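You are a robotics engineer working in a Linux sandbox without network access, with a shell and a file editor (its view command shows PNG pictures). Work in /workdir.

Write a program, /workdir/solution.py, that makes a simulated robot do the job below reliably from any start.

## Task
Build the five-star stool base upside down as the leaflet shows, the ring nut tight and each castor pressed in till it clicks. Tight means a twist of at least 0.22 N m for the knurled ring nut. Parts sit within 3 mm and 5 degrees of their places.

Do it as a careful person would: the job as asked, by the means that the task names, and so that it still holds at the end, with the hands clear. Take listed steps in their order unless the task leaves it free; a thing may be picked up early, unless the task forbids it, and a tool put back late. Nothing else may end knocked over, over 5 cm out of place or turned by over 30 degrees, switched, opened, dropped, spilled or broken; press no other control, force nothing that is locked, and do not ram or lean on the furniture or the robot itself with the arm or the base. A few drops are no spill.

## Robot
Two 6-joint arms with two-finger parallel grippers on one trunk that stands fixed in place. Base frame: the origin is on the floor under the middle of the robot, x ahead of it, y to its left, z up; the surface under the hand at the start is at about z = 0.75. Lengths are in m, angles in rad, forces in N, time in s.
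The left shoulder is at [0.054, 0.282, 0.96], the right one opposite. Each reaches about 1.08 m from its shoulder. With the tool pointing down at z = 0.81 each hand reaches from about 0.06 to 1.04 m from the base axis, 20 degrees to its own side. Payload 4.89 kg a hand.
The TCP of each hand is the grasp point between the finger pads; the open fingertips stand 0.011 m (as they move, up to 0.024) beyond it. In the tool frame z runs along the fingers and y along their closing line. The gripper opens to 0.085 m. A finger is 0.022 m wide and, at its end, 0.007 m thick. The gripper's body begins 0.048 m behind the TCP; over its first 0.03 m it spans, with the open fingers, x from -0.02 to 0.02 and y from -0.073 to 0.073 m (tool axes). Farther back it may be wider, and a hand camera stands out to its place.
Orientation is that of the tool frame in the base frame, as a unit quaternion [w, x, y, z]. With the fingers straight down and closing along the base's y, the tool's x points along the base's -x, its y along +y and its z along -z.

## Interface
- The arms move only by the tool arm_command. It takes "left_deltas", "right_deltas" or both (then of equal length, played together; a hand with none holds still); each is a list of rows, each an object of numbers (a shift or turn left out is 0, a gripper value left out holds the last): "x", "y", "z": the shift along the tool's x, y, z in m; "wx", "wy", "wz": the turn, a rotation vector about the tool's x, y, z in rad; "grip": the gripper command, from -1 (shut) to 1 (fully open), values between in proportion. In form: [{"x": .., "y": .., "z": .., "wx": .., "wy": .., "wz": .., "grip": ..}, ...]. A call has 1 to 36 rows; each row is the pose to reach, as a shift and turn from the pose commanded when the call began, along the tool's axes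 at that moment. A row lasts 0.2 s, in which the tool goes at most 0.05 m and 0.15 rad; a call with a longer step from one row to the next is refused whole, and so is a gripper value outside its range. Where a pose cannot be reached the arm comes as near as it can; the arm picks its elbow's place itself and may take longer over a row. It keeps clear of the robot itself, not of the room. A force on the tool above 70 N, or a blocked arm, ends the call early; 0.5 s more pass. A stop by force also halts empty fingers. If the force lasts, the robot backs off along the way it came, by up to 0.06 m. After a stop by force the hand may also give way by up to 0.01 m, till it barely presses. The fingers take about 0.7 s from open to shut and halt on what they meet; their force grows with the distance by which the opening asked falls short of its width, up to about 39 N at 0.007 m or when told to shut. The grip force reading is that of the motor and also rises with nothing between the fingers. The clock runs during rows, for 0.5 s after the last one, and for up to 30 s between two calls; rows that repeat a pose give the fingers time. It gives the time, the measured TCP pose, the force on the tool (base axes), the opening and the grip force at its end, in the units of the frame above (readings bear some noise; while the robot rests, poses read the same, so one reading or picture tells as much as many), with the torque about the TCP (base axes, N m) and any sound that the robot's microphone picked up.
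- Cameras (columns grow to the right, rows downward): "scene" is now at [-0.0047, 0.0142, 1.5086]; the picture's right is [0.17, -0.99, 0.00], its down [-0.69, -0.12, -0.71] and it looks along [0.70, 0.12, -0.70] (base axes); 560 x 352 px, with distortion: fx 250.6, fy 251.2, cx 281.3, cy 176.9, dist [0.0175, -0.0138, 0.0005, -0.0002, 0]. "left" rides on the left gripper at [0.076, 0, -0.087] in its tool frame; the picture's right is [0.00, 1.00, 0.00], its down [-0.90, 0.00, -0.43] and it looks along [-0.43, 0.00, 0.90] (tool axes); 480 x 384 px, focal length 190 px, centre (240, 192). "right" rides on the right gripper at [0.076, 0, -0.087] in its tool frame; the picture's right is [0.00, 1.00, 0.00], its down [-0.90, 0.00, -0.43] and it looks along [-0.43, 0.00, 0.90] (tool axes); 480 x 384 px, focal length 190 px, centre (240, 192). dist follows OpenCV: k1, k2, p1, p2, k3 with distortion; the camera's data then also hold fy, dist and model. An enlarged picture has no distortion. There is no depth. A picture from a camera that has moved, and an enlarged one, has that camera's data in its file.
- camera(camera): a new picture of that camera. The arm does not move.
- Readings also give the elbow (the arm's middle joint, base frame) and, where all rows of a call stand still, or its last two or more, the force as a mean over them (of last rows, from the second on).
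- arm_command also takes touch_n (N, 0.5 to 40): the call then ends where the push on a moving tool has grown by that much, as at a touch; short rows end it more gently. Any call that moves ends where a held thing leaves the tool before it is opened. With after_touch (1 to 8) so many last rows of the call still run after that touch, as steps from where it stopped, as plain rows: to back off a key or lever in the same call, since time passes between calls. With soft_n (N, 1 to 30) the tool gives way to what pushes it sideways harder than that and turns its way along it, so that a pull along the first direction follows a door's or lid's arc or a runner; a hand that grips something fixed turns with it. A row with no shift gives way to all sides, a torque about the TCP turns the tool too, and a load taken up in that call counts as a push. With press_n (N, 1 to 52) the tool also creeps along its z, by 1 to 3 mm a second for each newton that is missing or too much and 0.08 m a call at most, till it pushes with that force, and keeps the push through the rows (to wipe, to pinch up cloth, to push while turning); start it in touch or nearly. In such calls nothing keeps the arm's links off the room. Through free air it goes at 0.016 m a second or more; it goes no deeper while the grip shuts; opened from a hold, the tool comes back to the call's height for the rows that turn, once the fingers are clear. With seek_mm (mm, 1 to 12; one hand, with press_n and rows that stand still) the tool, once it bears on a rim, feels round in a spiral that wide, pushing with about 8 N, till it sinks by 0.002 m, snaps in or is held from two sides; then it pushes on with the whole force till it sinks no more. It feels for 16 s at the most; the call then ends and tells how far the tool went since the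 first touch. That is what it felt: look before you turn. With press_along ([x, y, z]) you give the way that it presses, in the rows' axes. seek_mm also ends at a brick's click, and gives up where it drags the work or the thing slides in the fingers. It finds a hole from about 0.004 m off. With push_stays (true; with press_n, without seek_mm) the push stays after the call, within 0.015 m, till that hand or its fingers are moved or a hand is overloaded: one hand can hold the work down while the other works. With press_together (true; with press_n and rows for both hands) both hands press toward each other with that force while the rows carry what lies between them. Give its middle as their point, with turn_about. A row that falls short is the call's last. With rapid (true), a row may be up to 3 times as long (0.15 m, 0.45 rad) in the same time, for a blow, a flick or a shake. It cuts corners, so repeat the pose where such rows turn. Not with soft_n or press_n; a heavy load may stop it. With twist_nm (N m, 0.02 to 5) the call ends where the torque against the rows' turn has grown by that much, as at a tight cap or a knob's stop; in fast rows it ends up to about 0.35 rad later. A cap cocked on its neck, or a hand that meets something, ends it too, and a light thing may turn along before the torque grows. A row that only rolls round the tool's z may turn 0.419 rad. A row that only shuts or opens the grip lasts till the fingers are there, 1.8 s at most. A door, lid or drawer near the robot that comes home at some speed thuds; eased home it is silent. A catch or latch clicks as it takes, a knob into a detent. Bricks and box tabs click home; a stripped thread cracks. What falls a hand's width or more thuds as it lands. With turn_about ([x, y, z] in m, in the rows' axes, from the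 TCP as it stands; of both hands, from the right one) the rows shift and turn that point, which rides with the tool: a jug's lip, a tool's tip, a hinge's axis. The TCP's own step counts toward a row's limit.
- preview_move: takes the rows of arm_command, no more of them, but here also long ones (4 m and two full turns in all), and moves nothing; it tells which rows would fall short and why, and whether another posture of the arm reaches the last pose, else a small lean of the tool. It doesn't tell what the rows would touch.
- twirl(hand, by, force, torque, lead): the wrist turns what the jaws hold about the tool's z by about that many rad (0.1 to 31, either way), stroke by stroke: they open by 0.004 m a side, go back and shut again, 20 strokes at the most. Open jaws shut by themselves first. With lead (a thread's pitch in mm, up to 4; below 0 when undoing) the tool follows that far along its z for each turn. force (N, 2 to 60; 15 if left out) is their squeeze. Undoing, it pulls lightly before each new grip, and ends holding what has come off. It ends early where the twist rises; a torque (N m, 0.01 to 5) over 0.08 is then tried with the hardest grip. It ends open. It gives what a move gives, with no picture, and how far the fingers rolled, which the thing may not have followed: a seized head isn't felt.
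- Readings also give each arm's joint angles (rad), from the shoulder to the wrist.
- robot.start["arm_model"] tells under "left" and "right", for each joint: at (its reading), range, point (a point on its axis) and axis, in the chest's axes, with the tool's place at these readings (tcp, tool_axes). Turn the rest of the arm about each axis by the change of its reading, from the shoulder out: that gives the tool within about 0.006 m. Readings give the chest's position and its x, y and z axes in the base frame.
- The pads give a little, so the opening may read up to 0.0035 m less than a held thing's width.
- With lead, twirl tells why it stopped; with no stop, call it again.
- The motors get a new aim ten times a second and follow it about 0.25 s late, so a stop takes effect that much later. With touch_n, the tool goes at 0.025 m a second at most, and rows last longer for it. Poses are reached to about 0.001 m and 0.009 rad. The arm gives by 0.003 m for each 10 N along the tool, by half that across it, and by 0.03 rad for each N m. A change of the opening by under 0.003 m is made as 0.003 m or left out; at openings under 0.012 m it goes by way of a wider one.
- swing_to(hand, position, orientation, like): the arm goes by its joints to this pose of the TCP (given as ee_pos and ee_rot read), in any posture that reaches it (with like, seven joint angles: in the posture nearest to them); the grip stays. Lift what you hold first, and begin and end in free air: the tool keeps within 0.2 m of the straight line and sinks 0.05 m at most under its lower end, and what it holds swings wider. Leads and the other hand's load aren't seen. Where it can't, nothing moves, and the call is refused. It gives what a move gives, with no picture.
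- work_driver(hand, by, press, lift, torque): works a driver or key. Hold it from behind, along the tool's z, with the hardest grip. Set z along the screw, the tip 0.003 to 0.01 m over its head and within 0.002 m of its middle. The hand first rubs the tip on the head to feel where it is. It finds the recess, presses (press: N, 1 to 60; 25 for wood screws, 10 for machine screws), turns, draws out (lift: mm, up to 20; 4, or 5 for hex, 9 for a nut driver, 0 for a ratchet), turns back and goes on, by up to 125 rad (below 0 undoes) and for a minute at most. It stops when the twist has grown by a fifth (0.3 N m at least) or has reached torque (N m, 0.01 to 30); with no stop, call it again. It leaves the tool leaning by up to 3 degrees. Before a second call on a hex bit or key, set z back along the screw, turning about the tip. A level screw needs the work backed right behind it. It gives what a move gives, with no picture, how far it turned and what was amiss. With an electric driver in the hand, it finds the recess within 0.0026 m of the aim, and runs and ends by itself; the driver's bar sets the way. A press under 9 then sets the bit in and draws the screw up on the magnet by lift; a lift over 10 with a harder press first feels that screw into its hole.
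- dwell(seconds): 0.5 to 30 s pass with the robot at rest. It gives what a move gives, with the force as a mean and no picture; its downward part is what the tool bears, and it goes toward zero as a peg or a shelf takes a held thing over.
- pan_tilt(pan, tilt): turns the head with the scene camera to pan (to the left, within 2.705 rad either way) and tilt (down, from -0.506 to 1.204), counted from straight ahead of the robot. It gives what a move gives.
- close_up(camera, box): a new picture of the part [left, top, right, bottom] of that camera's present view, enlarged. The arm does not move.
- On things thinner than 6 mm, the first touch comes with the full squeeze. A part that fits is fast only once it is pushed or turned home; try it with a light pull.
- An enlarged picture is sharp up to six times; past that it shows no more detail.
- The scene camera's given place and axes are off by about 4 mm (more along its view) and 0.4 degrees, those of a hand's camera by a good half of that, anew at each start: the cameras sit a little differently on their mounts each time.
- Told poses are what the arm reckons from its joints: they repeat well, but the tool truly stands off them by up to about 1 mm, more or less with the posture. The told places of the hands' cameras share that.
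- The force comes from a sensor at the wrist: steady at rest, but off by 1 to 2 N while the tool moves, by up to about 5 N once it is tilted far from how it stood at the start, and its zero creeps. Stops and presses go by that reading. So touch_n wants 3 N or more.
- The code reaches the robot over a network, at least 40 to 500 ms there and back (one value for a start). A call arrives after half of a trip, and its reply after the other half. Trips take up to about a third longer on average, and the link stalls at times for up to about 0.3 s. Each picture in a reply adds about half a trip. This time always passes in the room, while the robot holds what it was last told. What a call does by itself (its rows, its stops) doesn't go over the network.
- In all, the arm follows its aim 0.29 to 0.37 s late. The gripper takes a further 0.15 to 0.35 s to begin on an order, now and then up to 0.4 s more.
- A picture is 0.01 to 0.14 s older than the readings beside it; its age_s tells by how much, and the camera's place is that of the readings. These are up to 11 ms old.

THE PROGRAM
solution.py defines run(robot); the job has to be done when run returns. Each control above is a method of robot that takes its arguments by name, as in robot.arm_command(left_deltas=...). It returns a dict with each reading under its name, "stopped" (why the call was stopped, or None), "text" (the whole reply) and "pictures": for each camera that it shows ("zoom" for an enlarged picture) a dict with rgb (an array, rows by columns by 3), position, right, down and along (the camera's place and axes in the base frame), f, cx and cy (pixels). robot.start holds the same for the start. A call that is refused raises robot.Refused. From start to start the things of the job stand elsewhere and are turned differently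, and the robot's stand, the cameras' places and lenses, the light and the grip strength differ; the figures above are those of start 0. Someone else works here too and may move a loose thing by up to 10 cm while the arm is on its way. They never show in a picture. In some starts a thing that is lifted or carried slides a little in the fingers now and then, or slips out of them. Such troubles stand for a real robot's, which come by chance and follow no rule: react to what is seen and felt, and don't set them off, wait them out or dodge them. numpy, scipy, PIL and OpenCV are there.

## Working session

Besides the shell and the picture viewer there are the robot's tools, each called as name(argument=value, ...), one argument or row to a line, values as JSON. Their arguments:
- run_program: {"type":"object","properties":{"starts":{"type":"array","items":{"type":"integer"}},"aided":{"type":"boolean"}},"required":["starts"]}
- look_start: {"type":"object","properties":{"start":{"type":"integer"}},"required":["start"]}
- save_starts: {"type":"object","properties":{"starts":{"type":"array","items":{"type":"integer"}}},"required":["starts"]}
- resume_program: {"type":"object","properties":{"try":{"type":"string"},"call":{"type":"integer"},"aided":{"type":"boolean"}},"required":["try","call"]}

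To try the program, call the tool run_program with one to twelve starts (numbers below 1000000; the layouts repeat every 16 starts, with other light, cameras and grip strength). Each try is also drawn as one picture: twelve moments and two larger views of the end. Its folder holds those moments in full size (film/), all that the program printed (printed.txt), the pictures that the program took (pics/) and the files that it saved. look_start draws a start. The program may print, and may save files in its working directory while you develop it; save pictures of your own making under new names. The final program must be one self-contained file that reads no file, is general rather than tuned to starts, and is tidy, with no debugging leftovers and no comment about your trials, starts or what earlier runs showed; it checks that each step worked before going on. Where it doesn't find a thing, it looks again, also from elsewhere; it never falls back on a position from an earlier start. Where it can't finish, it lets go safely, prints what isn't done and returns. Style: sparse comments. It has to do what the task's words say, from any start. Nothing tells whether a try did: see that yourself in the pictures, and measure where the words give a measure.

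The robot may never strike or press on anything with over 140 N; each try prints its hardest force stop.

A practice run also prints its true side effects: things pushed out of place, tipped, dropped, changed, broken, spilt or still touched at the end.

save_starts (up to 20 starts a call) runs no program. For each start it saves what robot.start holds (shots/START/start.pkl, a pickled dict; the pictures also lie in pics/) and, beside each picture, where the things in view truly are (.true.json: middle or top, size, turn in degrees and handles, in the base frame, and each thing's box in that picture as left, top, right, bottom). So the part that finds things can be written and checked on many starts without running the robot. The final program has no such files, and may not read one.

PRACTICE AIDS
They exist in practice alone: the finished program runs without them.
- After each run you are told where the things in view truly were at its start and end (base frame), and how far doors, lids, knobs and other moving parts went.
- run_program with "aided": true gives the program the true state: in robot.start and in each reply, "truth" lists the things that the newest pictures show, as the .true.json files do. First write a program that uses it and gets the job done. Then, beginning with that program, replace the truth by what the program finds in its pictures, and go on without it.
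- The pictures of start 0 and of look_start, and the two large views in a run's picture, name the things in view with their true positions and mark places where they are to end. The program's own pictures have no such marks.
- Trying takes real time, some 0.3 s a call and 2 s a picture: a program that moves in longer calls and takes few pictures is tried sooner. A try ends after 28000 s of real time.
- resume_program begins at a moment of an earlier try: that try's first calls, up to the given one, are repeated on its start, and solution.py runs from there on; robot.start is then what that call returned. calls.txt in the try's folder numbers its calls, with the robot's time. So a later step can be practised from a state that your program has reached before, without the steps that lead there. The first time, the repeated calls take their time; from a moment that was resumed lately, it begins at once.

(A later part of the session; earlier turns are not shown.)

```bash
cd /workdir && cat src/30_vision.py
```

```text
# ---------------------------------------------------------------- vision

Match = namedtuple('Match', 'pose score weight', defaults=(None, 0.0, 0.0))
CHROMA = {'green': (-0.17, -0.11), 'wood': (0.1, -0.25), 'grey': (0.0, 0.0), 'red': (0.6, -0.08),
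          'orange': (0.38, -0.45), 'blue': (-0.18, 0.28)}
FREE = (20, 20, 20, 0.3, 0.3, 0.3)
NEAR = (20, 20, 2.5, 0.3, 0.3, 0.3)
LEVEL = (20, 20, 2.5, 0.0002, 0.0002, 0.3)
FLAT = (20, 20, 0.3, 0.0002, 0.0002, 0.3)
STEADY = (0.6, 0.6, 0.3, 0.0002, 0.0002, 0.3)
BINS = 12


class View:
    """One picture of a hand's camera."""

    def __init__(self, picture, hand):
        self.rgb, self.f, self.hand = np.asarray(picture['rgb'], np.float32), picture['f'], hand
        self.centre = np.array([picture['cx'], picture['cy']]) - 0.5
        self.size = np.array(self.rgb.shape[1::-1])
        self.told = camera_pose(picture)
        self.screens = []
        self.maps = {}

    @property
    def pose(self):
        return self.told @ self.hand.mount

    @property
    def eye(self):
        return self.pose[:3, 3]

    def project(self, points):
        pose = self.pose
        local = (points - pose[:3, 3]) @ pose[:3, :3]
        return local[..., :2] / np.maximum(local[..., 2:], 1) * self.f + self.centre

    def ground(self, pixels, height):
        rays = np.column_stack([(pixels - self.centre) / self.f, np.ones(len(pixels))]) @ self.pose[:3, :3].T
        return self.eye + rays * (height - self.eye[2]) / np.minimum(rays[:, 2:], -0.01)

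    def inset(self, points):
        pixels = self.project(points)
        return np.minimum(pixels, self.size - 1 - pixels).min(axis=-1)

    def scale(self, points):
        return self.f / np.maximum((points - self.eye) @ self.pose[:3, 2], 1)

    def merit(self, points, shape):
        """How well a part at these places shows: large, and not cut off."""
        whole = self.inset(points) / self.scale(points) / min(0.85 * shape.radius, 80)
        return self.f / norm(points - self.eye, axis=-1) ** 2 * np.clip(whole, 0, 1) ** 4

    def screened(self, points):
        """Which points lie behind the fingers or another known thing."""
        hidden = np.zeros(len(points), bool)
        rays = unit(self.eye - points)
        for shape, pose in self.screens:
            offset = apply(pose, shape.middle) - points
            along = (offset * rays).sum(axis=1)
            near = (norm(offset - rays * along[:, None], axis=1) < shape.radius) & (along > -shape.radius)
            if near.any():
                steps = np.maximum(along[near, None] + np.arange(-shape.radius, shape.radius, 3), 2.5)
                probes = points[near, None] + rays[near, None] * steps[..., None]
                hidden[near] |= (shape.distance(pose, probes) < np.minimum(steps / 10 - 0.5, 0.7)).any(axis=1)
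        return hidden

    @cached_property
    def gradient(self):
        soft = cv2.GaussianBlur(np.sqrt(self.rgb + 4) * 16, (0, 0), 0.8)
        return cv2.Sobel(soft, -1, 1, 0) / 8, cv2.Sobel(soft, -1, 0, 1) / 8

    @cached_property
    def noise(self):
        return max(2.5, 3.2 * np.percentile(norm(np.dstack(self.gradient), axis=2), 25))

    @cached_property
    def tones(self):
        soft = np.log(cv2.GaussianBlur(self.rgb, (0, 0), 1.0) + 6)
        return soft[..., 1], soft[..., ::2] - soft[..., 1:2]

    def cast(self):
        """The camera's colour cast, from the green of the bench."""
        chroma = self.tones[1].reshape(-1, 2)
        greenness = np.minimum(-chroma[:, 0], -chroma[:, 1])
        return np.median(chroma[greenness > np.percentile(greenness, 82)], axis=0) - CHROMA['green']

    @cached_property
    def colours(self):
        light, chroma = self.tones
        kind = norm(chroma[..., None, :] - self.hand.cast - np.float32([*CHROMA.values()]), axis=3).argmin(axis=2)
        masks = {name: kind == k for k, name in enumerate(CHROMA)}
        bench = kind < 2
        light = light - np.median((light - 0.15 * kind)[bench] if bench.any() else light)
        masks['dark'], masks['light'] = masks['grey'] & (light < 0.05), masks['grey'] & (light > -0.1)
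        return masks

    def share(self, shape, points, known=(), width=None):
        """How much of a patch round each point has the part's colours, apart from the known things."""
        mask = np.any([self.colours[c] for c in shape.colours], axis=0).astype(np.float32)
        for thing in known:
            cv2.fillConvexPoly(mask, cv2.convexHull(np.int32(self.project(thing.hull))), 0)
        side = int((width or min(2 * shape.radius, 56)) * self.scale(points.mean(axis=0))) | 1
        u, v = np.clip(np.rint(self.project(points)), 0, self.size - 1).astype(int).T
        return cv2.blur(mask, (min(side, 999),) * 2)[v, u]

    def nearness(self, blur):
        """For each edge direction, how near each pixel is to such an edge; -1 beyond the picture."""
        blur = 1.4 ** round(np.log(max(blur, 1)) / np.log(1.4))
        if blur not in self.maps:
            gx, gy = self.gradient
            strongest = (gx * gx + gy * gy).argmax(axis=2)[..., None]
            gx, gy = (np.take_along_axis(g, strongest, 2)[..., 0] for g in (gx, gy))
            found = cv2.Canny(np.int16(gx * 50), np.int16(gy * 50), 30 * self.noise, 50 * self.noise,
                              L2gradient=True) > 0
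            angle = np.arctan2(gy, gx) / np.pi * BINS
            maps = []
            for k in range(BINS):
                alike = found & (np.abs((angle - k + BINS / 2) % BINS - BINS / 2) < 1.3)
                near = np.exp(-0.5 * (cv2.distanceTransform(np.uint8(~alike), cv2.DIST_L2, 3).clip(0, 99) / blur) ** 2)
                maps.append(np.pad(np.int8(near * 100), 1, constant_values=-1))
            self.maps[blur] = np.array(maps)
        return self.maps[blur]

    def edges_near(self, pixels, normals, reach):
        """The offset along each normal to the likeliest edge, and whether there is one."""
        steps = np.linspace(-reach, reach, 2 * int(min(4 * reach, 24)) + 1)
        probes = (pixels[:, None] + normals[:, None] * steps[:, None]).astype(np.float32)
        gx, gy = (cv2.remap(g, probes, None, cv2.INTER_CUBIC) for g in self.gradient)
        nx, ny = normals.T[..., None, None]
        across, along = norm(gx * nx + gy * ny, axis=2), norm(gy * nx - gx * ny, axis=2)
        peak = (across > self.noise) & (along < 0.5 * across)
        peak[:, 1:-1] &= (across[:, 1:-1] >= across[:, :-2]) & (across[:, 1:-1] > across[:, 2:])
        peak[:, [0, -1]] = False
        merit = peak * np.sqrt(across) * np.exp(-(steps / reach) ** 2)
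        return steps[merit.argmax(axis=1)], peak.any(axis=1)

    def visible(self, shape, pose):
        edges = shape.outline(apply(inv(pose), self.eye))
        edges = edges[self.inset(apply(pose, edges[:, :3])) > 3]
        return edges[~self.screened(apply(pose, edges[:, :3]))]

    def trace(self, pose, edges):
        points = apply(pose, edges[:, :3])
        pixels = self.project(points)
        tangents = unit(self.project(points + 0.1 * edges[:, 3:] @ pose[:3, :3].T) - pixels)
        return points, pixels, tangents[:, ::-1] * (-1, 1)


def camera_pose(picture):
    axes = np.column_stack([picture[k] for k in ('right', 'down', 'along')])
    return frame(*Rotation.from_matrix(axes).as_matrix().T, np.array(picture['position']) * 1000)


def best_views(views, shape, pose):
    """The view that shows the part best, and that camera's more enlarged ones that show its middle."""
    middle = apply(pose, shape.middle)
    best = max(views, key=lambda view: view.merit(middle, shape))
    return [best] + [view for view in views if view.hand is best.hand and view.f > 1.5 * best.f and view.inset(middle) > 0]


def support(shape, pose, views):
    """The score is the share of the outline that the pictures confirm; the weight also grows with its length."""
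    hits, length = [np.zeros(3)], 0
    for view in views:
        edges = view.visible(shape, pose)
        if len(edges):
            points, pixels, normals = view.trace(pose, edges)
            scale = view.scale(points.mean(axis=0))
            offsets, found = view.edges_near(pixels, normals, max(1.3, 0.55 * scale))
            spots = (pixels + normals * offsets[:, None])[found] / scale
            length += (1 / np.maximum(1 - cdist(spots, spots), 0).sum(axis=1)).sum()
            hits.append(found)
    score = np.hstack(hits).mean()
    return Match(pose, score, length * score ** 1.3)


def misfit(view, pose, edges, pivot, reach):
    """Edge errors in pixels, and their slopes by a move of the part and by one of the camera."""
    points, pixels, normals = view.trace(pose, edges)
    reach = max(reach * view.scale(pivot), 1.8)
    offsets, found = view.edges_near(pixels, normals, reach)
    axes = view.pose[:3, :3]
    local = (points - view.eye) @ axes
    slope = np.column_stack([normals, -(normals * local[:, :2]).sum(axis=1) / local[:, 2]]) * view.f / local[:, 2:]
    by_part = np.hstack([slope @ axes.T, np.cross(points - pivot, slope @ axes.T)])
    by_camera = -np.hstack([slope, np.cross(local, slope)])
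    return np.column_stack([offsets, 0 * offsets + 0.22 * reach, by_part, by_camera])[found]


def solve(rows, spread, drift):
    """A robust least-squares step, held to a prior of that spread from which it has drifted so far."""
    offsets, widths, slopes = rows[:, 0], rows[:, 1], rows[:, 2:2 + len(spread)]
    stiffness = (1.5 / np.array(spread)) ** 2
    step = np.zeros(len(spread))
    for power in (0.5, 1, 1, 1, 2, 2):
        weights = (1 + ((offsets - slopes @ step) / widths) ** 2) ** -power
        step = np.linalg.solve(slopes.T @ (slopes * weights[:, None]) + np.diag(stiffness),
                               slopes.T @ (weights * offsets) - stiffness * drift)
    return step


def fit(shape, pose, views, spread=FREE, reaches=(3, 2.5, 2, 1.5, 1, 1, 0.6, 0.5)):
    drift = np.zeros(6)
    for k, reach in enumerate(reaches):
        if k % 3 == 0:
            seen = [(view, view.visible(shape, pose)) for view in views]
        pivot = apply(pose, shape.middle)
        rows = [misfit(view, pose, edges, pivot, reach) for view, edges in seen if len(edges)]
        if not rows:
            return Match(pose)
        step = solve(np.vstack(rows), spread, drift)
        drift += step
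        pose = shift(step[:3]) @ about(pivot, step[3:]) @ pose
    return support(shape, pose, views)


def fit_mount(shape, poses, views):
    """Corrects the mount of the camera, so that the poses of one part in these views agree."""
    hand, pose = views[0].hand, poses[0]
    for reach, tolerance in (0.6, 100), (1, 1), (0.6, 1), (0.5, 1):
        pivot, rows = apply(pose, shape.middle), []
        for own, view in zip(poses, views):
            rows.append(misfit(view, own, view.visible(shape, own), pivot, reach))
            rows[-1][:, 0] += rows[-1][:, 2:8] @ np.r_[apply(own, shape.middle) - pivot, rotvec(own @ inv(pose))]
            rows[-1][:, 1] *= tolerance
        drift = np.r_[np.zeros(6), hand.mount[:3, 3], rotvec(hand.mount)]
        step = solve(np.vstack(rows), FREE + (2.5, 2.5, 5, 0.005, 0.005, 0.005), drift)
        pose = shift(step[:3]) @ about(pivot, step[3:6]) @ pose
        poses = [pose] * len(views)
        hand.mount = hand.mount @ shift(step[6:9]) @ turn(step[9:])
    return support(shape, pose, views)


def rank(shape, view, attitude, places, blur):
    """How well the outline matches with the part's middle at each of these nearby places."""
    centre = places.mean(axis=0)
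    pose = shift(centre) @ attitude @ shift(-shape.middle)
    edges = shape.sketch(apply(inv(pose), view.eye))
    points, _, normals = view.trace(pose, edges)
    maps = view.nearness(blur * view.scale(centre))
    bins = np.rint(np.arctan2(normals[:, 1], normals[:, 0]) / np.pi * BINS).astype(np.int32) % BINS
    axes = view.pose[:3, :3]
    body, moves = np.float32((points - view.eye) @ axes), np.float32((places - centre) @ axes)
    zoom = np.float32(view.f) / (moves[:, 2:] + body[:, 2])
    u, v = (((moves[:, k, None] + body[:, k]) * zoom + np.float32(view.centre[k] + 1.5))
            .clip(0, int(view.size[k]) + 1).astype(np.int32) for k in (0, 1))
    values = maps.take((bins * maps.shape[1] + v) * maps.shape[2] + u)
    return values.sum(axis=1) / np.maximum((values >= 0).sum(axis=1), 0.8 * len(edges)) / 100


def propose(shape, view, trials, blur):
    """Rough matches, best first, from (attitude, places) trials."""
    rough = []
    for attitude, places in trials:
        scores = rank(shape, view, attitude, places, blur)
        rough.append(Match(shift(places[scores.argmax()]) @ attitude @ shift(-shape.middle), scores.max()))
    return sorted(rough, key=lambda match: -match.score)


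def apart(shape, a, b):
    """How far two poses of a part differ, in mm at its ends."""
    ends = shape.middle + shape.radius * np.array([Z, -Z] if shape.round else [X, -X, Y, Z])
    return norm(apply(a, ends) - apply(b, ends), axis=1).max()


def distinct(shape, matches, count):
    kept = []
    for match in matches:
        if all(apart(shape, match.pose, other.pose) > 0.15 * shape.radius + 2 for other in kept):
            kept.append(match)
            if len(kept) == count:
                break
    return kept


def best_of(matches):
    return max(matches, key=lambda match: match.weight, default=Match())


def track(shape, views, attitudes, places, spread=FREE, tries=3):
    """The best match among these attitudes and places of the part's middle, refined."""
    rough = propose(shape, views[0], [(attitude, places) for attitude in attitudes], 0.45 * shape.grain)
    return best_of(fit(shape, match.pose, views, spread) for match in distinct(shape, rough, tries))


def settle(shape, match, views, spread=FREE):
    """Improves a match by trying tilts, turns and shifts round it, as far as the spread allows."""
    free = spread[3] > 0.1
    yaws = (0,) if shape.round else (0, -5 / shape.radius, 5 / shape.radius)
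    tilts = leans(7, 16) if free else leans()
    for _ in range(3):
        if match.score > 0.88:
            break
        middle = apply(match.pose, shape.middle)
        attitudes = [lean @ turn(Z * yaw) @ attitude_of(match.pose) for lean in tilts for yaw in yaws]
        depths = (0, -5, 5) if spread is FREE else (0,)
        places = np.vstack([middle + disc(10, 0.6 * shape.grain) + unit(middle - views[0].eye) * d for d in depths])
        twins = shape.twins if middle[2] < TABLE + 50 else ()
        twin = track(shape, views, [attitude_of(match.pose) @ twin for twin in twins], middle[None], spread, 4)
        before, match = match, best_of([match, track(shape, views, attitudes, places, spread, 4)])
        if twin.weight > 1.08 * match.weight:
            match = twin
        if match.weight <= 1.05 * before.weight:
            break
    return match


def pivoted(shape, pose, tool, views):
    """The best match of a held part, which may have turned between the pads."""
    matches = [fit(shape, about(tool[:3, 3] + 12 * tool[:3, 2], tool[:3, 1] * angle * DEG) @ pose, views)
               for angle in (0, -5, 5, -10, 10, -16, 16, -23, 23)]
    match = best_of(matches)
    return matches[0] if matches[0].weight > 0.95 * match.weight else match


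def flattened(shape, match, views):
    """The match made level, where the pictures bear that out as well."""
    up = max((match.pose[:3, :3] @ up for up in shape.ups), key=lambda v: v[2])
    middle, attitude = apply(match.pose, shape.middle), turn(bend(up, Z)) @ attitude_of(match.pose)
    flat = track(shape, views, [attitude], middle + disc(5, 1), LEVEL)
    return flat if flat.weight > 0.9 * match.weight else match
```

```bash
cd /workdir && cat src/40_bench.py src/50_arm.py
```

```text
# ---------------------------------------------------------------- what lies on the bench

Seat = namedtuple('Seat', 'parent place')


class Thing:
    def __init__(self, shape, pose):
        self.shape, self.pose = shape, pose
        self.seat, self.home = None, False

    @property
    def middle(self):
        return apply(self.pose, self.shape.middle)

    @property
    def hull(self):
        return apply(self.pose, self.shape.hull)


class Bench:
    """The known things, and the search for those that are missing."""
    AREA = (480, 1160), (-600, 950)

    def __init__(self):
        self.things, self.mishaps = [], []

    def all(self, *shapes):
        return [thing for thing in self.things if thing.shape in shapes]

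    def loose(self, *shapes):
        return [thing for thing in self.all(*shapes) if thing.seat is None]

    def seated(self, *shapes):
        return [thing for thing in self.all(*shapes) if thing.seat]

    def open_seats(self, shape):
        holder, places = SEATS[shape]
        return [Seat(parent, place) for parent in self.seated(holder) for place in places
                if not any(other.seat.parent is parent and other.seat.place is place for other in self.seated(shape))]

    def failures(self, thing):
        """The tool poses at which work on a thing at this place has failed."""
        return [tool for tool in self.mishaps if norm(tool[:3, 3] - thing.middle) < 22 + 0.2 * thing.shape.radius]

    def insets(self, points):
        """How far the points are within the bench's front edge and within its right edge."""
        local = apply(inv(self.all(CASTOR_BOARD)[0].pose), points)
        return local[..., 0] + 224, local[..., 1] + 393

    def floor(self, points):
        probes = points * (1, 1, 0) + Z * TABLE
        raised = [board.shape.distance(board.pose, probes) < 0 for board in self.all(LEG_BOARD, CASTOR_BOARD)]
        return TABLE + BOARD * np.any(raised, axis=0) + 0 * points[..., 2]

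    def room(self, points, skip=(), radii=0.0):
        """The distance from each point to the nearest thing, reckoned up to 40 mm."""
        room = np.minimum(points[..., 2] - TABLE, 40 + radii)
        for thing in self.things:
            if thing not in skip:
                offsets = points - thing.middle
                near = np.einsum('...i,...i', offsets, offsets) < (1.2 * thing.shape.radius + 40 + radii) ** 2
                if near.any():
                    room[near] = np.minimum(room[near], thing.shape.distance(thing.pose, points[near]))
        return room - radii

    def cells(self, shape, views, effort):
        """Patches of the bench where the colours allow the part, each with its best view."""
        grid = np.meshgrid(*(np.arange(*span, shape.grain) for span in self.AREA), 0.0)
        places = np.stack(grid, axis=-1).reshape(-1, 3)
        if not isinstance(shape, Board):
            front, right = self.insets(places)
            places = places[(front > (420 if shape is LEAFLET else 0)) & (right > 0)]
        places[:, 2] = self.floor(places) - shape.bottom(shape.rests[0] @ shift(-shape.middle))
        known = self.all(*KIT) if effort < 2 else ()
        choice = np.argmax([view.merit(places, shape) for view in views], axis=0)
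        for k, view in enumerate(views):
            mine = places[(choice == k) & (view.inset(places) > 8)]
            if len(mine):
                mine = mine[(view.share(shape, mine, known) > shape.cover * (0.7 if effort else 1))
                            & (view.share(shape, mine, known, 5 * shape.radius) < 0.7)]
            for other in self.all(LEAFLET if shape in KIT else LEG_BOARD):
                mine = mine[other.shape.distance(other.pose, mine) > 1.6 * shape.grain]
            labels = (mine[:, :2] // (16 * shape.grain)) @ (1000, 1)
            for label in np.unique(labels):
                yield view, mine[labels == label]

    def searches(self, shape, views, effort):
        """Views, each with (attitude, places) trials. More effort takes in tumbled and half hidden parts."""
        rests = shape.tumbles if effort else shape.rests
        heights = [-shape.bottom(rest @ shift(-shape.middle)) + (0, 4, 25)[effort] for rest in rests]
        for view, places in self.cells(shape, views, effort):
            pixels, floor = view.project(places), self.floor(places)[:, None]
            levels = [view.ground(pixels, floor + height) for height in heights]
            yield view, [(yaw @ rest, raised) for rest, raised in zip(rests, levels) for yaw in shape.yaws]
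        for berth in self.berths(shape) if shape in KIT else ():
            poses = [berth @ yaw for yaw in shape.yaws] if shape is CASTOR else [berth]
            yield best_views(views, shape, berth)[0], [(attitude_of(pose), apply(pose, shape.middle) + disc(6, 2))
                                                       for pose in poses]

    def berths(self, shape):
        """The poses in which a seat or a holder can keep the part."""
        holders = [board.pose @ shift(x, y, 12) for board in self.all(CASTOR_BOARD) for x, y, *_ in HOLDERS]
        return [seat.parent.pose @ seat.place for seat in self.open_seats(shape)] + holders * (shape is CASTOR)

    def rested(self, shape, pose, eye):
        """The pose slid along the line of sight to where the part bears on something."""
        steps = np.arange(-70, 50)[:, None] * unit(apply(pose, shape.middle) - eye)
        free = self.room(apply(pose, shape.hull) + steps[:, None]).min(axis=1) > -1
        return shift(min(steps[:-1][free[:-1] & ~free[1:]], key=norm, default=0 * Z)) @ pose

    def find(self, shape, count, views, effort=0):
        """Adds parts of that shape from the views until there are so many."""
        missing = count - len(self.all(shape))
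        if missing < 1:
            return True
        rough = [match for view, trials in self.searches(shape, views, effort)
                 for match in distinct(shape, propose(shape, view, trials, 0.5 * shape.grain), 2)]
        reaches = shape.grain * np.array([1.3, 1, 0.8, 0.6, 0.5, 0.4, 0.3, 0.2])
        fine = []
        for pose, *_ in sorted(rough, key=lambda match: -match.score)[:12 + 8 * missing]:
            seen = best_views(views, shape, pose)
            pose = self.rested(shape, pose, seen[0].eye) if effort else pose
            pose, score, _ = fit(shape, pose, seen, NEAR if shape in KIT else FLAT, reaches)
            thing = Thing(shape, pose)
            if score > (0.35 if shape in KIT else 0.55) and seen[0].share(shape, thing.middle[None]) > 0.6 * shape.cover:
                fine.append((score - 0.05 * len(self.failures(thing)), thing, seen[0]))
        looks = missing + 5
        for score, thing, view in sorted(fine, key=lambda entry: -entry[0]):
            if looks and len(self.all(shape)) < count and self.vacant(thing):
                looks -= 1
                log('  cand', effort, shape.name, thing.middle.round(), round(tilt_of(thing.pose) / DEG), round(score, 2))  # DEV
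                thing.pose, score, _ = self.refine(thing, view)
                if score > ((0.7, 0.66, 0.62)[effort] if shape in KIT else 0.6) and self.vacant(thing):
                    self.things.append(thing)
        return len(self.all(shape)) == count

    def refine(self, thing, view):
        """A closer match of a new find; that of a part is from an enlarged picture."""
        if thing.shape in KIT:
            return self.match(thing, view.hand.look(around(thing.middle, thing.shape.radius + 20)), NEAR)
        return best_of(fit(thing.shape, shift(step) @ thing.pose, [view], FLAT) for step in disc(9, 6))

    def match(self, thing, view, spread):
        view.screens[1:] = [(other.shape, other.pose) for other in self.all(*KIT) if other is not thing]
        shape, held = thing.shape, thing is view.hand.load
        match = pivoted(shape, thing.pose, view.hand.pose, [view]) if held else fit(shape, thing.pose, [view], spread)
        if not held or match.score < 0.68:
            match = settle(shape, match, [view], spread)
        if not held and spread in (FREE, NEAR):
            match = flattened(shape, match, [view])
        note(thing, view, match)  # DEV
        return match

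    def vacant(self, thing):
        """Whether the part keeps out of all others."""
        return all(np.mean(other.shape.distance(other.pose, thing.hull) < -1) < 0.2
                   and (other.shape is not thing.shape or norm(other.middle - thing.middle) > min(0.8 * thing.shape.radius, 24))
                   for other in self.all(*KIT) if other is not thing)

    def follow_star(self, view):
        """Moves what is built so far to where the view shows it."""
        star, core = self.seated(*KIT), self.seated(PLATE) or self.seated(HUB)
        shape, middle = core[0].shape, core[0].middle
        match = best_of(track(shape, [view], shape.yaws, middle + spot + disc(45, 3), FLAT, 2) for spot in disc(125, 60))
        if match.score < 0.5:
            return False

        def fitness(angle):
            move = shift(apply(match.pose, shape.middle)[:2] - middle[:2], 0) @ about(middle, Z * angle)
            return sum(rank(part.shape, view, attitude_of(move @ part.pose), apply(move, [part.middle]), 3)[0]
                       for part in star), move

        move = max(map(fitness, np.arange(-36, 36) * DEG), key=lambda entry: entry[0])[1]
        log('  star', match.score, apply(move, middle) - middle, rotvec(move)[2] / DEG)  # DEV
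        for part in star:
            part.pose = move @ part.pose
        return True

    def displace(self, thing, pose):
        """Gives a thing a new pose; what sits in it goes along."""
        for other in self.seated(*KIT):
            if other.seat.parent is thing:
                self.displace(other, pose @ inv(thing.pose) @ other.pose)
        thing.pose = pose


# ---------------------------------------------------------------- arms

DOWN = np.diag([-1.0, 1, -1, 1])
OPEN = 85.2
Posture = namedtuple('Posture', 'slack roll links')


class Setback(Exception):
    """A step did not work, and may be tried again."""


def fingertip(gap):
    """How far the fingertips stand beyond the TCP."""
    return np.sqrt(57.15 ** 2 - (gap / 2 - 5.9) ** 2) - 32.85


class Gripper(Shape):
    middle, radius = np.array([0, 0, -25.0]), 90.0
    BODY = [(0, 0, -120, 44), (0, 0, -175, 48), (-42, 0, -103, 24), (82, 0, -101, 23), (52, 0, -110, 18)]

    def __init__(self, gap):
        self.side, self.tip = gap / 2, fingertip(gap)
        finger = [(x, out, back, 0) for x in (-11, -4, 4, 11) for out, back in
                  [(0, 0), (7, 0), (14, 7), (5, 12), (14, 18), (5, 26), (14, 32)]]
        finger += [(x, out, back, 7) for x in (-10, 10) for out, back in [(12, 48), (26, 57), (28, 80)]]
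        balls = [(x, s * (self.side + out), self.tip - back, r) for x, out, back, r in finger for s in (-1, 1)]
        self.balls = np.array(balls + [(0, y, -70, 24) for y in (-25, 25)] + self.BODY)

    def solid(self, x, y, z):
        out, back = np.abs(y) - self.side, self.tip - z
        return joined(common(np.abs(x) - 11.5, slab(out, 0, 15), slab(back, 0, 50)),
                      common(np.abs(x) - 19, out - 36, 36 - back, self.side * (34 - back) / 60 - out),
                      common(np.abs(x) - 30, np.abs(y) - 45, z + 48))


class Hand:
    def __init__(self, robot, name, side):
        self.robot, self.name, self.side = robot, name, side
        self.base = np.array([60, 420 * side, 960])
        self.mount, self.cast = np.eye(4), None
        self.calibrated = self.parked = False
        self.load = self.hold = self.source = None
        self.read(robot.start)
        self.lens = robot.start['pictures'][name]
        self.camera = inv(self.pose) @ camera_pose(self.lens)

    def read(self, reply):
        w, x, y, z = reply[self.name + '_ee_rot']
        self.pose = frame(*Rotation.from_quat([x, y, z, w]).as_matrix().T,
                          1000 * np.array(reply[self.name + '_ee_pos']))
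        self.gap = 1000 * reply[self.name + '_finger_gap']
        self.force = np.array(reply[self.name + '_contact_force'])
        self.torque = np.array(reply[self.name + '_wrist_torque'])
        self.stopped = reply.get('stopped')
        self.clicked = any(sound in str(reply.get('heard')) for sound in ('snap', 'click'))
        if self.load:
            self.load.pose = self.pose @ self.hold

    def wrist(self, origins, axes):
        """The wrist's middle, the axis of the arm's pitch joints, and that of its fifth joint."""
        wrist = origins - 242 * axes - self.base
        bearing = (np.arctan2(wrist[:, 1], wrist[:, 0])
                   + self.side * np.arcsin(np.minimum(134 / norm(wrist[:, :2], axis=1), 1)))
        pitch = np.column_stack([-np.sin(bearing), np.cos(bearing), 0 * bearing])
        return wrist, pitch, unit(np.cross(axes, pitch))

    def posture(self, poses):
        """For a stack of poses: the reach to spare, the last joint's angle, and points of the links."""
        x, z = poses[:, :3, 0], poses[:, :3, 2]
        wrist, pitch, fifth = self.wrist(poses[:, :3, 3], z)
        bend = wrist - 100 * fifth
        end = bend + 134 * self.side * pitch
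        span = norm(end, axis=1, keepdims=True)
        elbow = end / 2 + np.cross(end / span, pitch) * np.sqrt(np.maximum(408.5 ** 2 - span ** 2 / 4, 0))
        links = [wrist, bend, (bend + end) / 2, end, (3 * end + elbow) / 4, (end + elbow) / 2]
        roll = np.arctan2((np.cross(z, fifth) * x).sum(axis=1), -(fifth * x).sum(axis=1))
        return Posture(817 - span[:, 0], roll, np.stack(links, axis=1) + self.base)

    def route(self, goal):
        """Close-set poses from here to the goal, within the last joint's range."""
        ends = np.array([self.pose, goal])
        rolls = self.posture(ends).roll
        way, swing = norm(goal[:3, 3] - self.pose[:3, 3]), norm(goal[:3, 2] - self.pose[:3, 2])
        rows = int(max(way / 44, np.hypot(1.25 * swing, np.ptp(rolls)) / 0.125)) + 1
        origins, z, roll = (np.linspace(a, b, 3 * rows + 1) for a, b in (ends[:, :3, 3], ends[:, :3, 2], rolls[:, None]))
        z = unit(z)
        fifth = self.wrist(origins, z)[2]
        x = np.cross(z, fifth) * np.sin(roll) - fifth * np.cos(roll)
        return np.array([frame(*columns) for columns in zip(x, np.cross(z, x), z, origins)])

    def move(self, *poses, gap=None, pace=48.0, swing=0.145, **options):
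        """Goes through the poses, by at most pace and swing a row. Tells whether it got there unstopped."""
        path = [self.pose]
        for pose in poses:
            start = path[-1]
            way, spin = pose[:3, 3] - start[:3, 3], rotvec(inv(start) @ pose)
            count = int(max(norm(way) / pace, norm(spin) / swing)) + 1
            path += [shift(way * k / count) @ start @ turn(spin * k / count) for k in range(1, count + 1)]
        for first in range(0, len(path) - 1, 36):
            steps = inv(path[first]) @ path[first + 1:first + 37]
            rows = [dict(zip(('x', 'y', 'z', 'wx', 'wy', 'wz'), np.r_[step[:3, 3] / 1000, rotvec(step)].tolist()))
                    for step in steps]
            if gap is not None:
                rows[0]['grip'] = float(np.clip(2 * gap / OPEN - 1, -1, 1))
            self.read(self.robot.arm_command(**{self.name + '_deltas': rows}, **options))
            if self.stopped:
                return False
        return True

    def grip(self, gap):
        self.move(self.pose, gap=gap)

    def align(self, pose):
        for _ in range(3):
            if not self.move(pose):
                return False
            if np.all(np.abs(pose[:3, 3] - self.pose[:3, 3]) < (0.6, 0.6, 1.5)):
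                break
        return norm(pose[:3, 3] - self.pose[:3, 3]) < 3

    def look(self, points=None):
        """A picture of the camera's whole field, or enlarged to these points."""
        if points is None:
            picture = self.robot.camera(camera=self.name)['pictures'][self.name]
        else:
            size = np.array(np.shape(self.lens['rgb'])[1::-1])
            local = apply(inv(self.pose @ self.camera @ self.mount), points)
            pixels = np.clip(local[:, :2] / np.maximum(local[:, 2:], 1) * self.lens['f'] + size / 2, 0, size)
            half = size / 2 * max((np.ptp(pixels, axis=0) / size).max(), 0.17)
            centre = np.clip((pixels.min(axis=0) + pixels.max(axis=0)) / 2, half, size - half)
            box = np.clip([centre - half, centre + half], 0, size).ravel().tolist()
            picture = self.robot.close_up(camera=self.name, box=box)['pictures']['zoom']
        view = View(picture, self)
        view.screens = [(Gripper(self.gap), self.pose)]
        return view
```

```bash
cd /workdir && cat src/60_plan.py; cat build.py; cat dev/hooks.py dev/full.py dev/ed.py
```

```text
# ---------------------------------------------------------------- grips and their choice

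Grip = namedtuple('Grip', 'pose width cost')
Plan = namedtuple('Plan', 'cost hand thing grip opening seat goal')


def pinch(contact, attitude, width, depth, cost=0.0, aside=0.0):
    """A grip, in the part's frame, whose fingertips reach that deep past the point of contact."""
    return Grip(shift(contact) @ attitude @ shift(aside, 0, depth - fingertip(width)), width, cost)


def tilted(degrees):
    return DOWN @ turn(Y * degrees * DEG)


def rim_grips(width, height, floor, cost=0.0):
    return [pinch(Z * height, spin @ tilted(tilt), width,
                  (height - floor - 11 * abs(np.sin(tilt * DEG))) / np.cos(tilt * DEG), cost + abs(tilt) / 20)
            for spin in spins(15) for tilt in (0, -10, 10, -20, 20, -30, 30, -40, 40)]


def sleeve_grips():
    """Grips end to end, on the tube of a sleeve that stands on its head, and on the flange."""
    yield from (pinch(Z * 11.75, spin @ turn(X * side * 90 * DEG), 23.5, 1, 2) for spin in spins(10) for side in (-1, 1))
    for spin, tilt in product(spins(15), range(-170, 181, 10)):
        if abs(tilt) > 130:
            yield pinch(Z * 9, spin @ tilted(tilt), 16, 4)
        elif abs(tilt) > 25:
            yield from (pinch(Z * 21.75, spin @ tilted(tilt), 23, 3.5, aside=aside) for aside in (0, -2, 2))
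        else:
            yield pinch(Z * 21.75, spin @ tilted(tilt), 23, 5)


def tread_grips():
    """Grips across the wheels' rims, for a castor that lies on its side."""
    stem = np.vstack([ring(9.2 if z > 18 else 5.5, z)[:, :3] for z in range(0, 43, 3)])
    for face, bearing, tilt, depth, flip in product((-1, 1), range(-180, 180, 20), (0, 15, 30, 42, 52),
                                                    (12, 2), spins(180)):
        skew = min(abs(bearing), 180 - abs(bearing))
        if skew <= 60:
            attitude = turn(Y * bearing * DEG) @ turn(X * face * 90 * DEG) @ turn(Z * face * 90 * DEG)
            closing = attitude[:3, 1] * -np.sign(attitude[2, 1].round(3))
            hood, other = 29.3 * np.cos(max(8 - skew, 0) * DEG), max(29.3 * np.cos((8 + skew) * DEG), 25)
            grip = pinch(CASTOR.middle + closing * (hood - other) / 2, attitude @ tilted(tilt) @ flip,
                         hood + other, depth, 1.5 + skew / 60 + (12 - depth) / 20)
            if min(Gripper(grip.width + play).distance(grip.pose, stem).min() for play in (0, 18)) > 2:
                yield grip


PRESS_GRIP = pinch(Z * 58, DOWN, 49, 15)
GRIPS = {
    HUB: rim_grips(44.8, 54, 41),
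    LEG: [pinch((x, 0, 19), tilted(tilt), 28.3, 11, abs(x - 105) / 30 + abs(tilt) / 20)
          for x in (105, 88, 125) for tilt in (0, -15, 15, -30, 30)],
    PLATE: rim_grips(55.4, 12, 5.5),
    NUT: rim_grips(56.5, 10, 3) + rim_grips(56.5, 10, 5.5, 1.0),
    SLEEVE: [*sleeve_grips()],
    CASTOR: [PRESS_GRIP, *tread_grips()] + [pinch(CASTOR.middle, spin @ tilted(tilt), 49, 13, 1 + side)
                                            for side, spin in enumerate(spins(180)) for tilt in range(-162, 163, 9)],
}


def squared_up(thing):
    """The thing's pose; a round one's is turned about its axis till its y axis is level."""
    if not thing.shape.round or tilt_of(thing.pose) < 3 * DEG:
        return thing.pose
    z = thing.pose[:3, 2]
    y = unit(np.cross(Z, z))
    return frame(np.cross(y, z), y, z, thing.pose[:3, 3])


def blind(hand, shape, grip):
    """Whether the hand's camera could not line the held part up with its seat."""
    eye = apply(grip.pose, hand.camera[:3, 3])
    if shape is SLEEVE:
        return not 20 * DEG < np.arccos(unit(eye)[2]) < 50 * DEG
    return shape is CASTOR and CASTOR.hides(ring(11.5, -4)[:, :3], eye).mean() > 0.4


class Planner:
    def __init__(self, bench, hands):
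        self.bench, self.hands = bench, hands
        self.site = self.due = None

    def clearance(self, hand, poses, gap, skip=()):
        balls = Gripper(gap).balls
        return np.minimum(self.bench.room(apply(poses, balls[:, :3]), skip, balls[:, 3]).min(axis=1),
                          self.bench.room(hand.posture(poses).links, skip, 68.0).min(axis=1))

    def strain(self, hand, poses, rise=50):
        """How awkward these poses are for the arm; infinite where it can't work in them."""
        low, high = hand.posture(poses), hand.posture(shift(Z * rise) @ poses)
        slack, tilt = np.minimum(low.slack, high.slack), np.pi - tilt_of(poses)
        cost = (tilt / 0.7) ** 2 + np.maximum(1 - slack / 40, 0) + np.maximum(np.abs(low.roll) - 2.4, 0) * 2
        front, right = self.bench.insets(low.links)
        # What stands beside the bench is unknown, so the links stay over the bench or before it.
        clear = np.all((right > 48) | (front < -46), axis=1)
        return np.where(clear & (slack > 8) & (np.abs(low.roll) < 2.95) & (tilt < 56 * DEG), cost, np.inf)

    def eased(self, hand, tool, pivot):
        """The pose, leant about the pivot as far as it takes to suit the arm."""
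        tools = shift(pivot) @ np.array(leans(*range(4, 50, 4))) @ shift(-pivot) @ tool
        return require(list(tools[np.isfinite(self.strain(hand, tools, 20))]), 'a place is out of reach')[0]

    def effort(self, hand, poses, width, skip):
        """The cost of opening and shutting round that width at each pose, and the opening to use."""
        cost, opening = self.strain(hand, poses), np.zeros(len(poses))
        able = np.isfinite(cost)
        if able.any():
            shut, narrow, wide = (self.clearance(hand, poses[able], width + play, skip) for play in (0, 8, 18))
            roomy = wide > np.minimum(shut, 4)
            room = np.minimum(shut, narrow)
            cost[able] += np.where(room > 1, 3 / np.maximum(room, 1), np.inf) + 0.5 * ~roomy
            opening[able] = width + np.where(roomy, 18, 8)
        return cost, opening

    def picks(self, hand, thing):
        """Plans without a goal yet, cheapest first."""
        grips = GRIPS[thing.shape]
        thing.pose = squared_up(thing)
        poses = thing.pose @ np.array([grip.pose for grip in grips])
        slant = np.abs(poses[:, 2, 1])
        keep = np.flatnonzero(slant < (0.2 if thing.shape.round else 0.45))
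        plans = []
        for width in {grips[k].width for k in keep}:
            alike = [k for k in keep if grips[k].width == width]
            cost, opening = self.effort(hand, poses[alike], width, [thing])
            cost += 2 * slant[alike] + np.maximum(-poses[alike, 2, 0], 0) + hand.parked
            for tool in self.bench.failures(thing):
                cost += 3 + 3 * np.all(np.abs((poses[alike] * tool)[:, :3, 1:3].sum(axis=1)) > 0.93, axis=1)
            cost += 0.1 * np.abs(hand.posture(poses[alike]).roll - hand.posture(hand.pose[None]).roll)
            plans += [Plan(c + grips[k].cost, hand, thing, grips[k], o, None, None)
                      for k, c, o in zip(alike, cost, opening) if np.isfinite(c)]
        return sorted(plans, key=lambda plan: plan.cost)

    def best(self, things, goals):
        """The cheapest plan for one of the things and one of the goals, each a cost, a seat and a pose."""
        best = Plan(np.inf, *[None] * 6)
        picks = [pick for hand in self.hands for thing in things for pick in self.picks(hand, thing) if goals]
        costs = np.array([cost for cost, _, _ in goals])
        poses = np.array([shift(Z * 10 * bool(seat)) @ pose for _, seat, pose in goals])
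        for pick in sorted(picks, key=lambda plan: plan.cost):
            if pick.cost >= best.cost:
                break
            if goals[0][1] and blind(pick.hand, pick.thing.shape, pick.grip):
                continue
            hand, tools = pick.hand, poses @ pick.grip.pose
            roll = hand.posture(tools).roll - hand.posture((pick.thing.pose @ pick.grip.pose)[None]).roll
            across = -hand.side * poses[:, 1, 3] * (goals[0][1] is not None)
            base = pick.cost + costs + 0.1 * np.abs(roll) + (across - across.min()) / 250
            least = base + self.strain(hand, tools)
            hopeful = [k for k in np.argsort(least)[:24] if least[k] < best.cost - 0.3]
            if hopeful:
                cost = base[hopeful] + self.effort(hand, tools[hopeful], pick.grip.width, [pick.thing])[0]
                if cost.min() < best.cost:
                    _, seat, goal = goals[hopeful[cost.argmin()]]
                    best = pick._replace(cost=cost.min(), seat=seat, goal=goal)
        return best if best.hand else None

    def choose_site(self):
        """A place for the star, clear of the boards, where the left hand reaches every leg and socket."""
        hub, boards = self.bench.all(HUB)[0], self.bench.all(LEG_BOARD, CASTOR_BOARD)
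        between = np.mean([board.pose[:3, 3] for board in boards], axis=0)
        front = min(board.hull[:, 0].min() for board in boards)
        sites = [shift(between[0] + x, between[1] + y, TABLE) @ spin
                 for x in range(-80, 1, 10) for y in range(-40, 61, 20) for spin in spins(4, 72)]

        def cost(site):
            legs = site @ np.array(spins(72))
            tools = np.vstack([legs @ GRIPS[LEG][0].pose, legs @ shift(193, 0, 20) @ PRESS_GRIP.pose])
            sockets = apply(legs, (193, 0, 4))
            room = min(board.shape.distance(board.pose, sockets).min() for board in boards)
            return (self.strain(self.hands[0], tools).max() + max(60 - room, 0) / 15
                    + max(front - sockets[:, 0].min(), 0) / 20 + norm(site[:3, 3] - hub.pose[:3, 3]) / 1000)

        self.site = min(sites, key=cost)
        log('site', self.site[:3, 3], rotvec(self.site)[2] / DEG, cost(self.site))  # DEV

    def from_star(self, points):
        """How far the points are from where the whole star stands or is to stand."""
        site = next((hub.pose for hub in self.bench.seated(HUB)), self.site)
        points = points * (1, 1, 0) + Z * (TABLE + 10)
        return joined(HUB.distance(site, points) - 15, *(LEG.distance(site @ spin, points) for spin in spins(72)))

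    def in_the_way(self):
        return [thing for thing in self.bench.loose(PLATE, NUT, SLEEVE, CASTOR) if self.from_star(thing.hull).min() < 22]

    def seats(self, shape):
        """The goals that are open to a part of that shape."""
        if shape is HUB:
            return [(0, None, self.site @ spin) for spin in spins(72)]
        return [(0, seat, seat.parent.pose @ seat.place @ spin)
                for seat in self.bench.open_seats(shape) for spin in spins(360 if shape is LEG else 15)]

    def free_places(self, thing):
        """Ways to lay the thing on the bench clear of the star, the cheaper the handier for the left hand."""
        shape, base, taken = thing.shape, self.hands[0].base, [thing.middle]

        def room(points):
            points = points * (1, 1, 0) + Z * TABLE
            return joined(self.from_star(points), *(other.shape.distance(other.pose, points + Z * z)
                                                    for other in self.bench.things for z in (4, 25) if other is not thing))

        spots = self.site[:3, 3] + disc(320, 20)
        spots = spots[spots[:, 0] > self.site[0, 3] - 150 + shape.radius]
        margins = room(spots) - min(shape.radius, 35)
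        costs = 30 / np.maximum(margins, 1) + norm(spots - base, axis=1) / 400
        for k in np.argsort(costs):
            if margins[k] > 24 and all(norm(spots[k] - other) > 60 for other in taken):
                taken.append(spots[k])
                for (n, rest), spin in product(enumerate(shape.rests[:2 if shape.round else 4]), spins(15)):
                    pose = spin @ rest @ shift(-shape.middle)
                    pose = shift(spots[k] - Z * shape.bottom(pose)) @ pose
                    if shape.radius < 35 or room(apply(pose, shape.hull)).min() > 23:
                        yield costs[k] + n * (5 if shape.round else 0.7) + 2 * unit(spots[k] - base) @ pose[:3, 2], None, pose

    def onward(self, castor, poses):
        """For each pose of the castor, the cost of taking it from there to a seat."""
        costs = np.full(len(poses), 16.0)
        seats = np.array([shift(Z * 10) @ pose for _, _, pose in self.seats(CASTOR)[::2]])
        for hand, grip in product(self.hands, GRIPS[CASTOR]):
            if grip.pose[2, 2] < -0.55 and not blind(hand, CASTOR, grip):
                tools = poses @ grip.pose
                cost = grip.cost + self.effort(hand, seats @ grip.pose, grip.width, [castor])[0].min()
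                able = (np.abs(tools[:, 2, 1]) < 0.2) & (cost + self.strain(hand, tools) < costs - 0.5)
                costs[able] = np.minimum(costs[able], cost + self.effort(hand, tools[able], grip.width, [castor])[0])
        return costs

    def aside(self, things):
        """A plan that lays one of the things on a free place."""
        for thing in sorted(things, key=lambda thing: len(self.bench.failures(thing))):
            goals = list(self.free_places(thing))
            if goals and thing.shape is self.due is CASTOR:
                later = self.onward(thing, np.array([pose for _, _, pose in goals]))
                goals = [(cost + more, None, pose) for (cost, _, pose), more in zip(goals, later - later.min())]
            if plan := self.best([thing], goals):
                return plan

    def neighbours(self, things):
        def nearness(other):
            return min(norm(other.middle - thing.middle) for thing in things)

        return sorted((other for other in self.bench.loose(*KIT) if 0 < nearness(other) < 100), key=nearness)

    def plan(self, things):
        """Takes one of the things to its seat if it is due, or else aside, or else clears a neighbour away."""
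        return (things[0].shape is self.due and self.best(things, self.seats(self.due))
                or self.aside(things) or self.aside(self.neighbours(things)))


"""build.py [dev SCRIPT [checkpoint.pkl]]  -> solution.py"""
import sys,glob,base64
src=''.join(open(f).read() for f in sorted(glob.glob('/workdir/src/[0-8]*.py')))
if len(sys.argv)>1:
    src+=open('/workdir/dev/hooks.py').read()
    src+='STATE = %r\n'%(base64.b64encode(open(sys.argv[3],'rb').read()) if len(sys.argv)>3 else None)
    src+=open('/workdir/dev/'+sys.argv[2]).read()
else:
    src=''.join(l for l in src.splitlines(True) if not l.rstrip().endswith('# DEV')).rstrip()+'\n'
open('/workdir/solution.py','w').write(src)
compile(src,'solution.py','exec')

# DEV HOOKS
import pickle, time, base64
np.set_printoptions(precision=2, suppress=True, linewidth=200)
RECORDS, CALLS, LOG = [], [0], open('log.txt', 'w')
SHAPES = {s.name: s for s in (*KIT, LEAFLET, LEG_BOARD, CASTOR_BOARD)}
CLOCK, TRUTH = [0], []
def log(*a):
    print(f'[{CALLS[0]} t{CLOCK[0]:.0f} c{time.process_time():.0f}]', *[round(float(x), 2) if isinstance(x, (float, np.floating)) else x for x in a], file=LOG, flush=True)
def note(thing, view, match):
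    if match.pose is None: return log('  see', thing.shape.name, 'nothing')
    d = apply(match.pose, thing.shape.middle) - thing.middle
    log('  see#%d' % len(RECORDS), thing.shape.name, round(match.score, 2), 'moved', d, rotvec(match.pose @ inv(thing.pose)) / DEG, 'at', match.pose[:3, 3], 'tilt', tilt_of(match.pose) / DEG)
    RECORDS.append(dict(call=view.call, shape=thing.shape.name, before=thing.pose, pose=match.pose, score=match.score, mount=view.hand.mount, cast=view.hand.cast,
                        pic=view.meta, screens=[(getattr(s, 'name', None) or 2 * s.side, p) for s, p in view.screens]))
    pickle.dump(RECORDS, open('records.pkl', 'wb'))
_vi = View.__init__
def _view_init(self, picture, hand):
    _vi(self, picture, hand); self.call = CALLS[0]; self.meta = {k: v for k, v in picture.items() if k != 'rgb'}
View.__init__ = _view_init
class Spy:
    def __init__(s, r): s._r = r; s.start = r.start; s.Refused = r.Refused
    def __getattr__(s, n):
        def f(**k):
            CALLS[0] += 1
            out = getattr(s._r, n)(**k)
            CLOCK[0] = out.get('clock', CLOCK[0])
            if out.get('stopped'): log('   STOP', n, out['stopped'].replace('the force on the tool changed by as much as was asked', 'TOUCH').split('; the commanded pose now')[0][:400])
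            extra = {k: v for k, v in out.items() if k not in s._r.start and k not in ('stopped', 'text', 'pictures', 'truth', 'taken') and not any(w in k for w in ('mean force', 'joints allow', 'of its own', 'stopped in row', '_ee_', 'contact_force', 'wrist_torque', 'finger_gap', 'grasp_force', 'joint angles', 'elbow', 'chest', 'head pan', 'clock'))}
            if extra: log('   EXTRA', n, str(extra)[:400])
            if 'truth' in out and n in ('camera', 'close_up'):
                TRUTH.append((CALLS[0], out['truth'])); pickle.dump(TRUTH, open('truth.pkl', 'wb'))
            return out
        return f
def checkpoint(job, name=''):
    T = job.bench.things
    state = dict(things=[(t.shape.name, t.pose, t.seat and (t.seat.parent and T.index(t.seat.parent), t.seat.place), {k: v for k, v in vars(t).items() if k not in ('shape', 'pose', 'seat')}) for t in T],
                 hands=[(h.mount, h.cast, h.calibrated, h.camera, {k: v for k, v in h.lens.items() if k != 'rgb'}) for h in job.hands], site=job.planner.site, poses=[(h.pose, h.parked) for h in job.hands], call=CALLS[0])
    pickle.dump(state, open('cp%d.pkl' % CALLS[0], 'wb'))
def restore(robot, blob):
    state = pickle.loads(base64.b64decode(blob)); CALLS[0] = state['call']; log('RESUMED', CALLS[0])
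    robot.start = dict(robot.start, pictures={n: dict(h[4], rgb=np.zeros((384, 480, 3))) for n, h in zip(('left', 'right'), state['hands'])})
    job = Job(robot); T = job.bench.things
    for n, p, s, extra in state['things']: T.append(Thing(SHAPES[n], p)); vars(T[-1]).update(extra)
    for t, (n, p, s, _) in zip(T, state['things']): t.seat = s and Seat(None if s[0] is None else T[s[0]], s[1])
    for h, s in zip(job.hands, state['hands']):
        h.mount, h.cast, h.calibrated, h.camera = s[:4]
    return job
_run = run
def run(robot):
    t = time.time(); _run(Spy(robot)); log('END real', time.time() - t)
def sub(f,*pairs):
    f='/workdir/src/'+f
    import glob; f=glob.glob(f+'*')[0]
    s=open(f).read()
    for a,b in zip(pairs[::2],pairs[1::2]):
        if isinstance(a,tuple):
            assert s.count(a[0])==1,(f,a,s.count(a[0]))
            i=s.index(a[0]);j=s.index(a[1],i) if a[1] else len(s);s=s[:i]+b+s[j:];continue
        assert s.count(a)==1,(f,a,s.count(a))
        s=s.replace(a,b)
    open(f,'w').write(s)
```

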